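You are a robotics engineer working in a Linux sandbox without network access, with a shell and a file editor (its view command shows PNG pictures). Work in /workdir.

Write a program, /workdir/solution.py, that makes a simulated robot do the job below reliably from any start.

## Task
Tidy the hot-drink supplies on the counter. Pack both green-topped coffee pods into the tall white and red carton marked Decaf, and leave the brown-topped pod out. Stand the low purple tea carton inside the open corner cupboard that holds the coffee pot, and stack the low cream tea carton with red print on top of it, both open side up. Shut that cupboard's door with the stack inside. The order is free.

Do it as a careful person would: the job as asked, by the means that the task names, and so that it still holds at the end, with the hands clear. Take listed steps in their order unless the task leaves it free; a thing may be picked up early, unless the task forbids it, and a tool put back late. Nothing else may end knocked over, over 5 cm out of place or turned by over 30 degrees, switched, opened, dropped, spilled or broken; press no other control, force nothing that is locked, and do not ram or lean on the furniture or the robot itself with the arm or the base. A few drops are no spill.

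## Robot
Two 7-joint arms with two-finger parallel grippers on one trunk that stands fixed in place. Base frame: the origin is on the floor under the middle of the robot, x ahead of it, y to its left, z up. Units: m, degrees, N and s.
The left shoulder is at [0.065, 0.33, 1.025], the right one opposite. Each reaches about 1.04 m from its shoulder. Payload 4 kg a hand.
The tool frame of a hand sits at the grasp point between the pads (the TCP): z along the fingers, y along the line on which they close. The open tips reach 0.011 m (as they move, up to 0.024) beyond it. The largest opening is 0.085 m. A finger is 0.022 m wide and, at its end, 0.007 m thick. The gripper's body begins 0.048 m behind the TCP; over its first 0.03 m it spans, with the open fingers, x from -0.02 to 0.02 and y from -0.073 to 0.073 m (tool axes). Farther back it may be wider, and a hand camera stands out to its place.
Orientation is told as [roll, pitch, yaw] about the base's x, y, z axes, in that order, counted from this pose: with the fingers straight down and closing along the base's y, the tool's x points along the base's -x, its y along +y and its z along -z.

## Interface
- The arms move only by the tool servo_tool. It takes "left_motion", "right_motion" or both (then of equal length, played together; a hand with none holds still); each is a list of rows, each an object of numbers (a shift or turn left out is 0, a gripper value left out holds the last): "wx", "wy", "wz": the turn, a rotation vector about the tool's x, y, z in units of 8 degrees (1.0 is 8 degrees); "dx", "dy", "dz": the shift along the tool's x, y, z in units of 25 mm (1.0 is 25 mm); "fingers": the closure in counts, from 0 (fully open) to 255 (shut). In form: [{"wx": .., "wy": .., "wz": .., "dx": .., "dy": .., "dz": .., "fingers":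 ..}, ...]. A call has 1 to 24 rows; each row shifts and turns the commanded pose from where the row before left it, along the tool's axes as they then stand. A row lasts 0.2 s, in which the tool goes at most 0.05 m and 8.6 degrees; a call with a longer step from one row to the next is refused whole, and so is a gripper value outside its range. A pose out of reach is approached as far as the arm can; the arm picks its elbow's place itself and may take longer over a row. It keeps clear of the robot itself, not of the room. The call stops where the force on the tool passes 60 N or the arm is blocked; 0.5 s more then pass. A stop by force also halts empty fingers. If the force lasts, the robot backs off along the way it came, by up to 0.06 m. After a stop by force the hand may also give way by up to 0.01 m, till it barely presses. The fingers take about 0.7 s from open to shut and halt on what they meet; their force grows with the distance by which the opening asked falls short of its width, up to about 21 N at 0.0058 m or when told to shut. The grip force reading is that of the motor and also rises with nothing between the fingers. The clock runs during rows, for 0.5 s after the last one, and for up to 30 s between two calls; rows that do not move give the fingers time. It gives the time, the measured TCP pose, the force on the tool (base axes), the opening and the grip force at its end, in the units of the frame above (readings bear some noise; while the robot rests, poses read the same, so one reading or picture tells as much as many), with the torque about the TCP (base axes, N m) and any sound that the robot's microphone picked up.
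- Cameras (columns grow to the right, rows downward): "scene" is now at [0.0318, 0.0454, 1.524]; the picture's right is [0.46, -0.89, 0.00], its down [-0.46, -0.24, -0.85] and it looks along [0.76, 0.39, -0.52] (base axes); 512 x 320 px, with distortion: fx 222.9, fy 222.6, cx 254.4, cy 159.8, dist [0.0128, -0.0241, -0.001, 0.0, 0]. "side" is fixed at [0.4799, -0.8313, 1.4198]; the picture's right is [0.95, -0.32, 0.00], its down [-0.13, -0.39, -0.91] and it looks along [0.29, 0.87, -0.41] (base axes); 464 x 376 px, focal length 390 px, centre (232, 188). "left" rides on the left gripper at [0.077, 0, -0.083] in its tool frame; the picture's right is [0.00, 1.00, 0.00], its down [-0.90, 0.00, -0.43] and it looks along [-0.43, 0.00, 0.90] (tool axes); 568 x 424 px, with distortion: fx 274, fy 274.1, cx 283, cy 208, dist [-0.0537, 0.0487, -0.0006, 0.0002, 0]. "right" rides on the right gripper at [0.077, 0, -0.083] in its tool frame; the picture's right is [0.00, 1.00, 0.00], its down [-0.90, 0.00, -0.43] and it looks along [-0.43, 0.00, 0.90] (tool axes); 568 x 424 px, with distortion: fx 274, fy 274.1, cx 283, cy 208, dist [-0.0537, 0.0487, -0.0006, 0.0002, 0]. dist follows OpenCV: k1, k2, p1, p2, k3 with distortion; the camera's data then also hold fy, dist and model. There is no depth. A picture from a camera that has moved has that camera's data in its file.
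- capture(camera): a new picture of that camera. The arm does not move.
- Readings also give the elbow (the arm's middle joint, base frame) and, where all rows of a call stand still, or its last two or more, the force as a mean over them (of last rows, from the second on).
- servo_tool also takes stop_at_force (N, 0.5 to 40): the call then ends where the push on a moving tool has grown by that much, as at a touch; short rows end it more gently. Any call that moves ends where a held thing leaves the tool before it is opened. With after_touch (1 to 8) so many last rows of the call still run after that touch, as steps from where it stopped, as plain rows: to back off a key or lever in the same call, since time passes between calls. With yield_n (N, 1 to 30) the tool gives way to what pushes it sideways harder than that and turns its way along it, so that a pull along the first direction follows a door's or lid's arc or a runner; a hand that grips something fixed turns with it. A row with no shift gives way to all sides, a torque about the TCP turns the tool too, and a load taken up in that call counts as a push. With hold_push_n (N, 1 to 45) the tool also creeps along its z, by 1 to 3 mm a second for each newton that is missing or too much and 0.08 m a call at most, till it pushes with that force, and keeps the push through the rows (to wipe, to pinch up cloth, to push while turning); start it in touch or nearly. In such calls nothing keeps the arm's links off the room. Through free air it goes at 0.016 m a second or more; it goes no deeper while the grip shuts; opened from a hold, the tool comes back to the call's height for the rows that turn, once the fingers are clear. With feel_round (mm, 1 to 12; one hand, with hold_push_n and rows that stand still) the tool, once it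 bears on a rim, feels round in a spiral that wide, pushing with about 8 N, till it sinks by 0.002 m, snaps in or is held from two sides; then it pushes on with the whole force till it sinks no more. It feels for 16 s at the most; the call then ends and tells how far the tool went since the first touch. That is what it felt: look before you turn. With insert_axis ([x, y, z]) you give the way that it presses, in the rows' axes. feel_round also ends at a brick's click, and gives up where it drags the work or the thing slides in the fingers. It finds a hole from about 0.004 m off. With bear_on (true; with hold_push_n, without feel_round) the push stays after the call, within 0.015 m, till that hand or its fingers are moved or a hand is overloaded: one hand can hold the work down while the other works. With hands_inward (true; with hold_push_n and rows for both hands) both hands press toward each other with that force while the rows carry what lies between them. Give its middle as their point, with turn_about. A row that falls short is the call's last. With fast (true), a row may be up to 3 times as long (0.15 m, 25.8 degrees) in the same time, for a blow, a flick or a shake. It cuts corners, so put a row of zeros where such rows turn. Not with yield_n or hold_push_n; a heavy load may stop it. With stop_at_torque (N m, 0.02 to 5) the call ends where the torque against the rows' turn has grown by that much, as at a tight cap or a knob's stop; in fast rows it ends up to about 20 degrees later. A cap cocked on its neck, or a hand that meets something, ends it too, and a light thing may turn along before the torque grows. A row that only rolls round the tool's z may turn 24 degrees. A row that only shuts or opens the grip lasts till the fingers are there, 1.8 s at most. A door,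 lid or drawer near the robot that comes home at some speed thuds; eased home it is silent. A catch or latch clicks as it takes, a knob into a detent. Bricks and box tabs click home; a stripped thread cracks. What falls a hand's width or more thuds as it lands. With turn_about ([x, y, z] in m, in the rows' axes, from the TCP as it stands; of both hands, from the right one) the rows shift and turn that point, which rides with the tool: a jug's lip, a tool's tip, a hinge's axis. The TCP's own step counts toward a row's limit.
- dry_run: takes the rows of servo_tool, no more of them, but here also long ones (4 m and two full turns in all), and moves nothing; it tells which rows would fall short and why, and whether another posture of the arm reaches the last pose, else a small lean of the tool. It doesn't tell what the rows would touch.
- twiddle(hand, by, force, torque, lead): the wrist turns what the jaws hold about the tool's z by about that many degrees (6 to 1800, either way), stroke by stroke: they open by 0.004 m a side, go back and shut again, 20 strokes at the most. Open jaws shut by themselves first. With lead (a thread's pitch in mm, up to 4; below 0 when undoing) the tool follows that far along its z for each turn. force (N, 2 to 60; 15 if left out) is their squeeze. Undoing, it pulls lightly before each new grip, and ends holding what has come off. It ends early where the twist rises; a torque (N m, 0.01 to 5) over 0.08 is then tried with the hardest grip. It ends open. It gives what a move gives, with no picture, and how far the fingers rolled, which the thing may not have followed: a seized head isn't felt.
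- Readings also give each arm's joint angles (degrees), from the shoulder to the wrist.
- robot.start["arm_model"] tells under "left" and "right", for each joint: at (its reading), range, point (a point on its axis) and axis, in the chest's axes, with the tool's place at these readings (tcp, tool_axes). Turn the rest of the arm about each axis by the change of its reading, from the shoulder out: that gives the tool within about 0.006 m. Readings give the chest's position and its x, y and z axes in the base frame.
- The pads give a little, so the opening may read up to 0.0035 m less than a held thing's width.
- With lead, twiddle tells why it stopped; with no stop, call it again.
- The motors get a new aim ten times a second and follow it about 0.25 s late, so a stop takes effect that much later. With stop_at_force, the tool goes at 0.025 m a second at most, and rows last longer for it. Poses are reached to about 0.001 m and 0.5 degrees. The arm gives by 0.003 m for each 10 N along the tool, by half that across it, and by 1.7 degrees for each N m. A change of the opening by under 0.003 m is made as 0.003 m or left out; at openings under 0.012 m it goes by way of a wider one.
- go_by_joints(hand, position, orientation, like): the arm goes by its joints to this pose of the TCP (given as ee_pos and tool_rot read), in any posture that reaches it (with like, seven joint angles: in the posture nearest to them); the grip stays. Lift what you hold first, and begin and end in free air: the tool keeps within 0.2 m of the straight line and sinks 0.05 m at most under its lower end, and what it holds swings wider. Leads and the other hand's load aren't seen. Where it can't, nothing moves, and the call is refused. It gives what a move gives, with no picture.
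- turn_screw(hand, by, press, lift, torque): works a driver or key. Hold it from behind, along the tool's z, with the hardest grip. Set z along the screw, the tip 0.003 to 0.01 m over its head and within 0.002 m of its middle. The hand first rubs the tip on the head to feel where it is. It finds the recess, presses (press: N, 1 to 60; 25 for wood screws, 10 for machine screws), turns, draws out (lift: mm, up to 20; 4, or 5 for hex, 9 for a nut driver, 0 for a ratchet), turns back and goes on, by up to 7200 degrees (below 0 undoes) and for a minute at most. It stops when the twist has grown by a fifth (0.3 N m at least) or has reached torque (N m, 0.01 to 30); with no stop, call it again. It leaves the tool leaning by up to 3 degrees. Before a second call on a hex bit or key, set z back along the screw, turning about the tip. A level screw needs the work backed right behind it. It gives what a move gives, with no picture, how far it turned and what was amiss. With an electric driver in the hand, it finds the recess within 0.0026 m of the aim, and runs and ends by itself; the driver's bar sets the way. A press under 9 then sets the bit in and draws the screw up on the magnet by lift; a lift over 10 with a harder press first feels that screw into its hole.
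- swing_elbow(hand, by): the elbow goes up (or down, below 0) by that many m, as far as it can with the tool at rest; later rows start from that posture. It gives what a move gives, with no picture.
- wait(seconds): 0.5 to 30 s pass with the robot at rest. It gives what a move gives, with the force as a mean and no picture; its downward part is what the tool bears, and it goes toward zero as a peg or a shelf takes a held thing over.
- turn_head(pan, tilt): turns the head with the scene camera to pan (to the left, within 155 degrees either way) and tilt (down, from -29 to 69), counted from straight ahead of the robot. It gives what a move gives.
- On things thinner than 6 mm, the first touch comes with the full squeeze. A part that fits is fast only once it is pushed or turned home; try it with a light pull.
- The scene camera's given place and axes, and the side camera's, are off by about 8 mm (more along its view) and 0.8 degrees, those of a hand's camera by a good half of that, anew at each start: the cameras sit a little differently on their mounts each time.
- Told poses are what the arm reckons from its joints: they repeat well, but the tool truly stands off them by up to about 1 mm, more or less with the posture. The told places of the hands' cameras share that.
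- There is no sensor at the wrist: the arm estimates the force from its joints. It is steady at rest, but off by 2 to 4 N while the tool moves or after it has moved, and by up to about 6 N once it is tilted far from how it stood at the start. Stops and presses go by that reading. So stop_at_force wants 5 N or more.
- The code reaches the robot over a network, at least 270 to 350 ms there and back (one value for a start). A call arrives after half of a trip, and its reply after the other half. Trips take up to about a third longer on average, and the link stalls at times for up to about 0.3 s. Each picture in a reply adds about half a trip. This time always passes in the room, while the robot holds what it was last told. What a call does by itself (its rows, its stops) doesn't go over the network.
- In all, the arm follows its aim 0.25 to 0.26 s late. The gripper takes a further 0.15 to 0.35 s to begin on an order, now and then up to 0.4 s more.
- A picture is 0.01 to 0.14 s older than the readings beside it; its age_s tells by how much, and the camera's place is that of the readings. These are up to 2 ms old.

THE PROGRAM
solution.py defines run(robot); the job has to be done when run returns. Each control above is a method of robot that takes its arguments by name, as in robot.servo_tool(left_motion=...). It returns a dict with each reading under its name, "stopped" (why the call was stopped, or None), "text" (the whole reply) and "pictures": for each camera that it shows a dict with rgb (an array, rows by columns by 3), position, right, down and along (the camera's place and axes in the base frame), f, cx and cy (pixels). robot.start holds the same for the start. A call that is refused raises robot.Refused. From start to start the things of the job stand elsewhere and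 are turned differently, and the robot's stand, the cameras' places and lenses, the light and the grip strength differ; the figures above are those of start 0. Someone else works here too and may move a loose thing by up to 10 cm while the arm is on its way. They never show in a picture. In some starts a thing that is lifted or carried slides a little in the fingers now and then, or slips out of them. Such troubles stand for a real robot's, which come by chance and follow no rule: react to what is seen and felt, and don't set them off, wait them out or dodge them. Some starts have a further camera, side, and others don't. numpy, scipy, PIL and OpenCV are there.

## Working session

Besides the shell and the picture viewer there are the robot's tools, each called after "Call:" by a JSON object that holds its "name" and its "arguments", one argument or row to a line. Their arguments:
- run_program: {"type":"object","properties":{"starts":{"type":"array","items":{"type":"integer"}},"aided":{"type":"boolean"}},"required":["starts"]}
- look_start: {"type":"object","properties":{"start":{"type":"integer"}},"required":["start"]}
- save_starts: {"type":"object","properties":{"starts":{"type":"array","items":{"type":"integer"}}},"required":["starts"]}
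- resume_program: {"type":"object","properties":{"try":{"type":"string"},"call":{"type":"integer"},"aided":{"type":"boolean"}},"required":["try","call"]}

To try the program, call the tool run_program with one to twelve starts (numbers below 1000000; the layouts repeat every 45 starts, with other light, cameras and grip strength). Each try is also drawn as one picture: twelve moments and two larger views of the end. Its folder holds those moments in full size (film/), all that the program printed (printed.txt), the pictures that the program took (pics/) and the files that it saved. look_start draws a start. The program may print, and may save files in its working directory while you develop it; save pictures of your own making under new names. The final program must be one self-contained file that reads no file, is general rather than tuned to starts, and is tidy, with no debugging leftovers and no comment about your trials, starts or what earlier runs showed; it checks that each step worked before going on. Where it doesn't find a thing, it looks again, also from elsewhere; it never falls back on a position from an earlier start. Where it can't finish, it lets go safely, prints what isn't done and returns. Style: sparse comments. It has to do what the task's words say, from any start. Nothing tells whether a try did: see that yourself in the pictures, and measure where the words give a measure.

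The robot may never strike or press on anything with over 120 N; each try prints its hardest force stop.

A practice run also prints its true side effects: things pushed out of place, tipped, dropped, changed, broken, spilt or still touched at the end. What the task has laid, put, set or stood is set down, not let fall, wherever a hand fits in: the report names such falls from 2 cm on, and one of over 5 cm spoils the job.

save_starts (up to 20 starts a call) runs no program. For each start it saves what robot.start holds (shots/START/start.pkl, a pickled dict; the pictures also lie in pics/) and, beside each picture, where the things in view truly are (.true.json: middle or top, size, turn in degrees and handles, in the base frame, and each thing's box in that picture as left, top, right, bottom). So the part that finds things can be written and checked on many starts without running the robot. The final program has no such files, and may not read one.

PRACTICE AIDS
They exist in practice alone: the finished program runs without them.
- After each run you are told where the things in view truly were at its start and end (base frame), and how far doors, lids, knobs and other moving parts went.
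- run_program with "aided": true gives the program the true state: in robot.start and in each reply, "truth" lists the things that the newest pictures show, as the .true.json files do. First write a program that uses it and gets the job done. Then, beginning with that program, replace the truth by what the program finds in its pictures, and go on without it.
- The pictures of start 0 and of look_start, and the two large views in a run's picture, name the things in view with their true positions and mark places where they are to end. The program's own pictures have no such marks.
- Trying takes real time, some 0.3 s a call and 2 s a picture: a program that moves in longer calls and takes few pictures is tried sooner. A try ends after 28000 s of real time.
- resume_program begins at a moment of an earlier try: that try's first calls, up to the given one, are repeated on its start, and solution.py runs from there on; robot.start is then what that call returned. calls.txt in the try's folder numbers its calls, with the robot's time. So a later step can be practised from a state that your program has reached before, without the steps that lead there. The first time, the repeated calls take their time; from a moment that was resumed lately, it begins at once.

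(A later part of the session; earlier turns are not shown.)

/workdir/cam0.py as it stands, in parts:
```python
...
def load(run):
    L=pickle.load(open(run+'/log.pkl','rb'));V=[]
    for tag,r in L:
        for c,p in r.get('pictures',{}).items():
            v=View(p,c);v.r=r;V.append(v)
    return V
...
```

```bash
cd /workdir; cat runs/015_start5/printed.txt | grep -v "servo\|joints" | cut -c1-170 | head -80; python3 - <<'E'
import pickle
L=pickle.load(open('runs/015_start0/log.pkl','rb'))
for c,r in L:
    if 'heard' in r.get('text',''): print([k for k in r if 'left' not in k and 'right' not in k], r.get('heard'), r['text'][r['text'].index('heard'):][:60])
E
```

```text
[('green', array([0.702, 0.016, 0.91 ])), ('decaf', array([ 0.873, -0.327,  0.965])), ('green', array([ 0.57 , -0.126,  0.91 ])), ('purple', array([0.903, 0.026, 0.929]))
move green pod IntoDecaf right 48 0.078
   lower 5 None
move green pod IntoDecaf right 48 0.078
   lower 5 None
move purple carton OnWorktop left 45 0.04
move purple carton OnWorktop left 45 0.04
   t=160 purple carton off by [ 0.0017 -0.0027  0.0098] 0.7 tilt 8
the left arm was stopped: stopped in row 10 (left hand): the held thing left the tool; the commanded pose is now the measured one
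   t=213 purple carton off by [-0.113 -0.039 -0.054] 26.0 tilt 0
move purple carton OnShelf left 39 0.085
move purple carton OnShelf left 55 0.085
   t=255 purple carton off by [ 0.0001 -0.0006 -0.0037] 0.3 tilt 5
   t=259 purple carton off by [ 0.0007 -0.0016 -0.0004] 0.1 tilt 4
   lower 5 0.007930982805747132
move cream carton OnPurple left 32 0.085
   t=291 cream carton off by [-0.0044 -0.0048 -0.0208] 0.1 tilt 22
no way to carry the cream carton
   t=291 cream carton off by [0. 0. 0.] 0.0 tilt 22
   t=294 cream carton off by [ 0.      0.0001 -0.0004] 0.1 tilt 22
   t=295 cream carton off by [-0.0004 -0.0004  0.    ] 0.1 tilt 22
   lower 5 0.030302117382492538
   lower 8 None
   t=366 cream carton off by [0.0041 0.0027 0.0077] 0.2 tilt 0
move cream carton OnPurple left 32 0.085
the left arm was stopped: stopped in row 5 (left hand): the held thing left the tool; the commanded pose is now the measured one
   t=431 cream carton off by [-0.015  0.033 -0.045] 1.0 tilt 0
move cream carton OnPurple left 32 0.085
   t=448 cream carton off by [-0.0036 -0.0043 -0.0221] 1.0 tilt 22
no way to carry the cream carton
   t=448 cream carton off by [0. 0. 0.] 0.0 tilt 22
   t=450 cream carton off by [0.0004 0.0006 0.0005] 0.2 tilt 22
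   t=452 cream carton off by [-0.0002  0.0002 -0.    ] 0.1 tilt 22
   lower 5 None
   t=505 cream carton off by [0.0035 0.0014 0.0072] 0.3 tilt 0
move cream carton OnPurple left 32 0.085
the left arm was stopped: stopped in row 6 (left hand): the held thing left the tool; the commanded pose is now the measured one
   t=574 cream carton off by [-0.019  0.061 -0.044] 7.0 tilt 0
move cream carton OnPurple left 32 0.085
   t=619 cream carton off by [-0.016  0.015  0.   ] 29.0 tilt 1
   lower 5 0.010111717288884518
Traceback (most recent call last):
  File "solution.py", line 1169, in run
    try: _run(robot)
         ~~~~^^^^^^^
  File "solution.py", line 1166, in run
    Job(robot).tidy()
    ~~~~~~~~~~~~~~~^^
  File "solution.py", line 1136, in tidy
    self.shut_door()
    ~~~~~~~~~~~~~~^^
  File "solution.py", line 1146, in shut_door
    self.reach(hand, [way])
    ~~~~~~~~~~^^^^^^^^^^^^^
  File "solution.py", line 911, in reach
    raise Failed(f"no free way for the {hand} arm")
<run_path>.Failed: no free way for the left arm
['stopped', 'text', 't', 'chest position', 'chest axes', 'head pan, tilt', 'heard', 'truth', 'pictures', 'args'] thud heard: thud
['stopped', 'text', 't', 'chest position', 'chest axes', 'head pan, tilt', 'heard', 'truth', 'pictures', 'args'] thud heard: thud
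['stopped', 'text', 't', 'chest position', 'chest axes', 'head pan, tilt', 'heard', 'truth', 'pictures', 'args'] click heard: click
stopped in row 20 (left hand): the force on the
```

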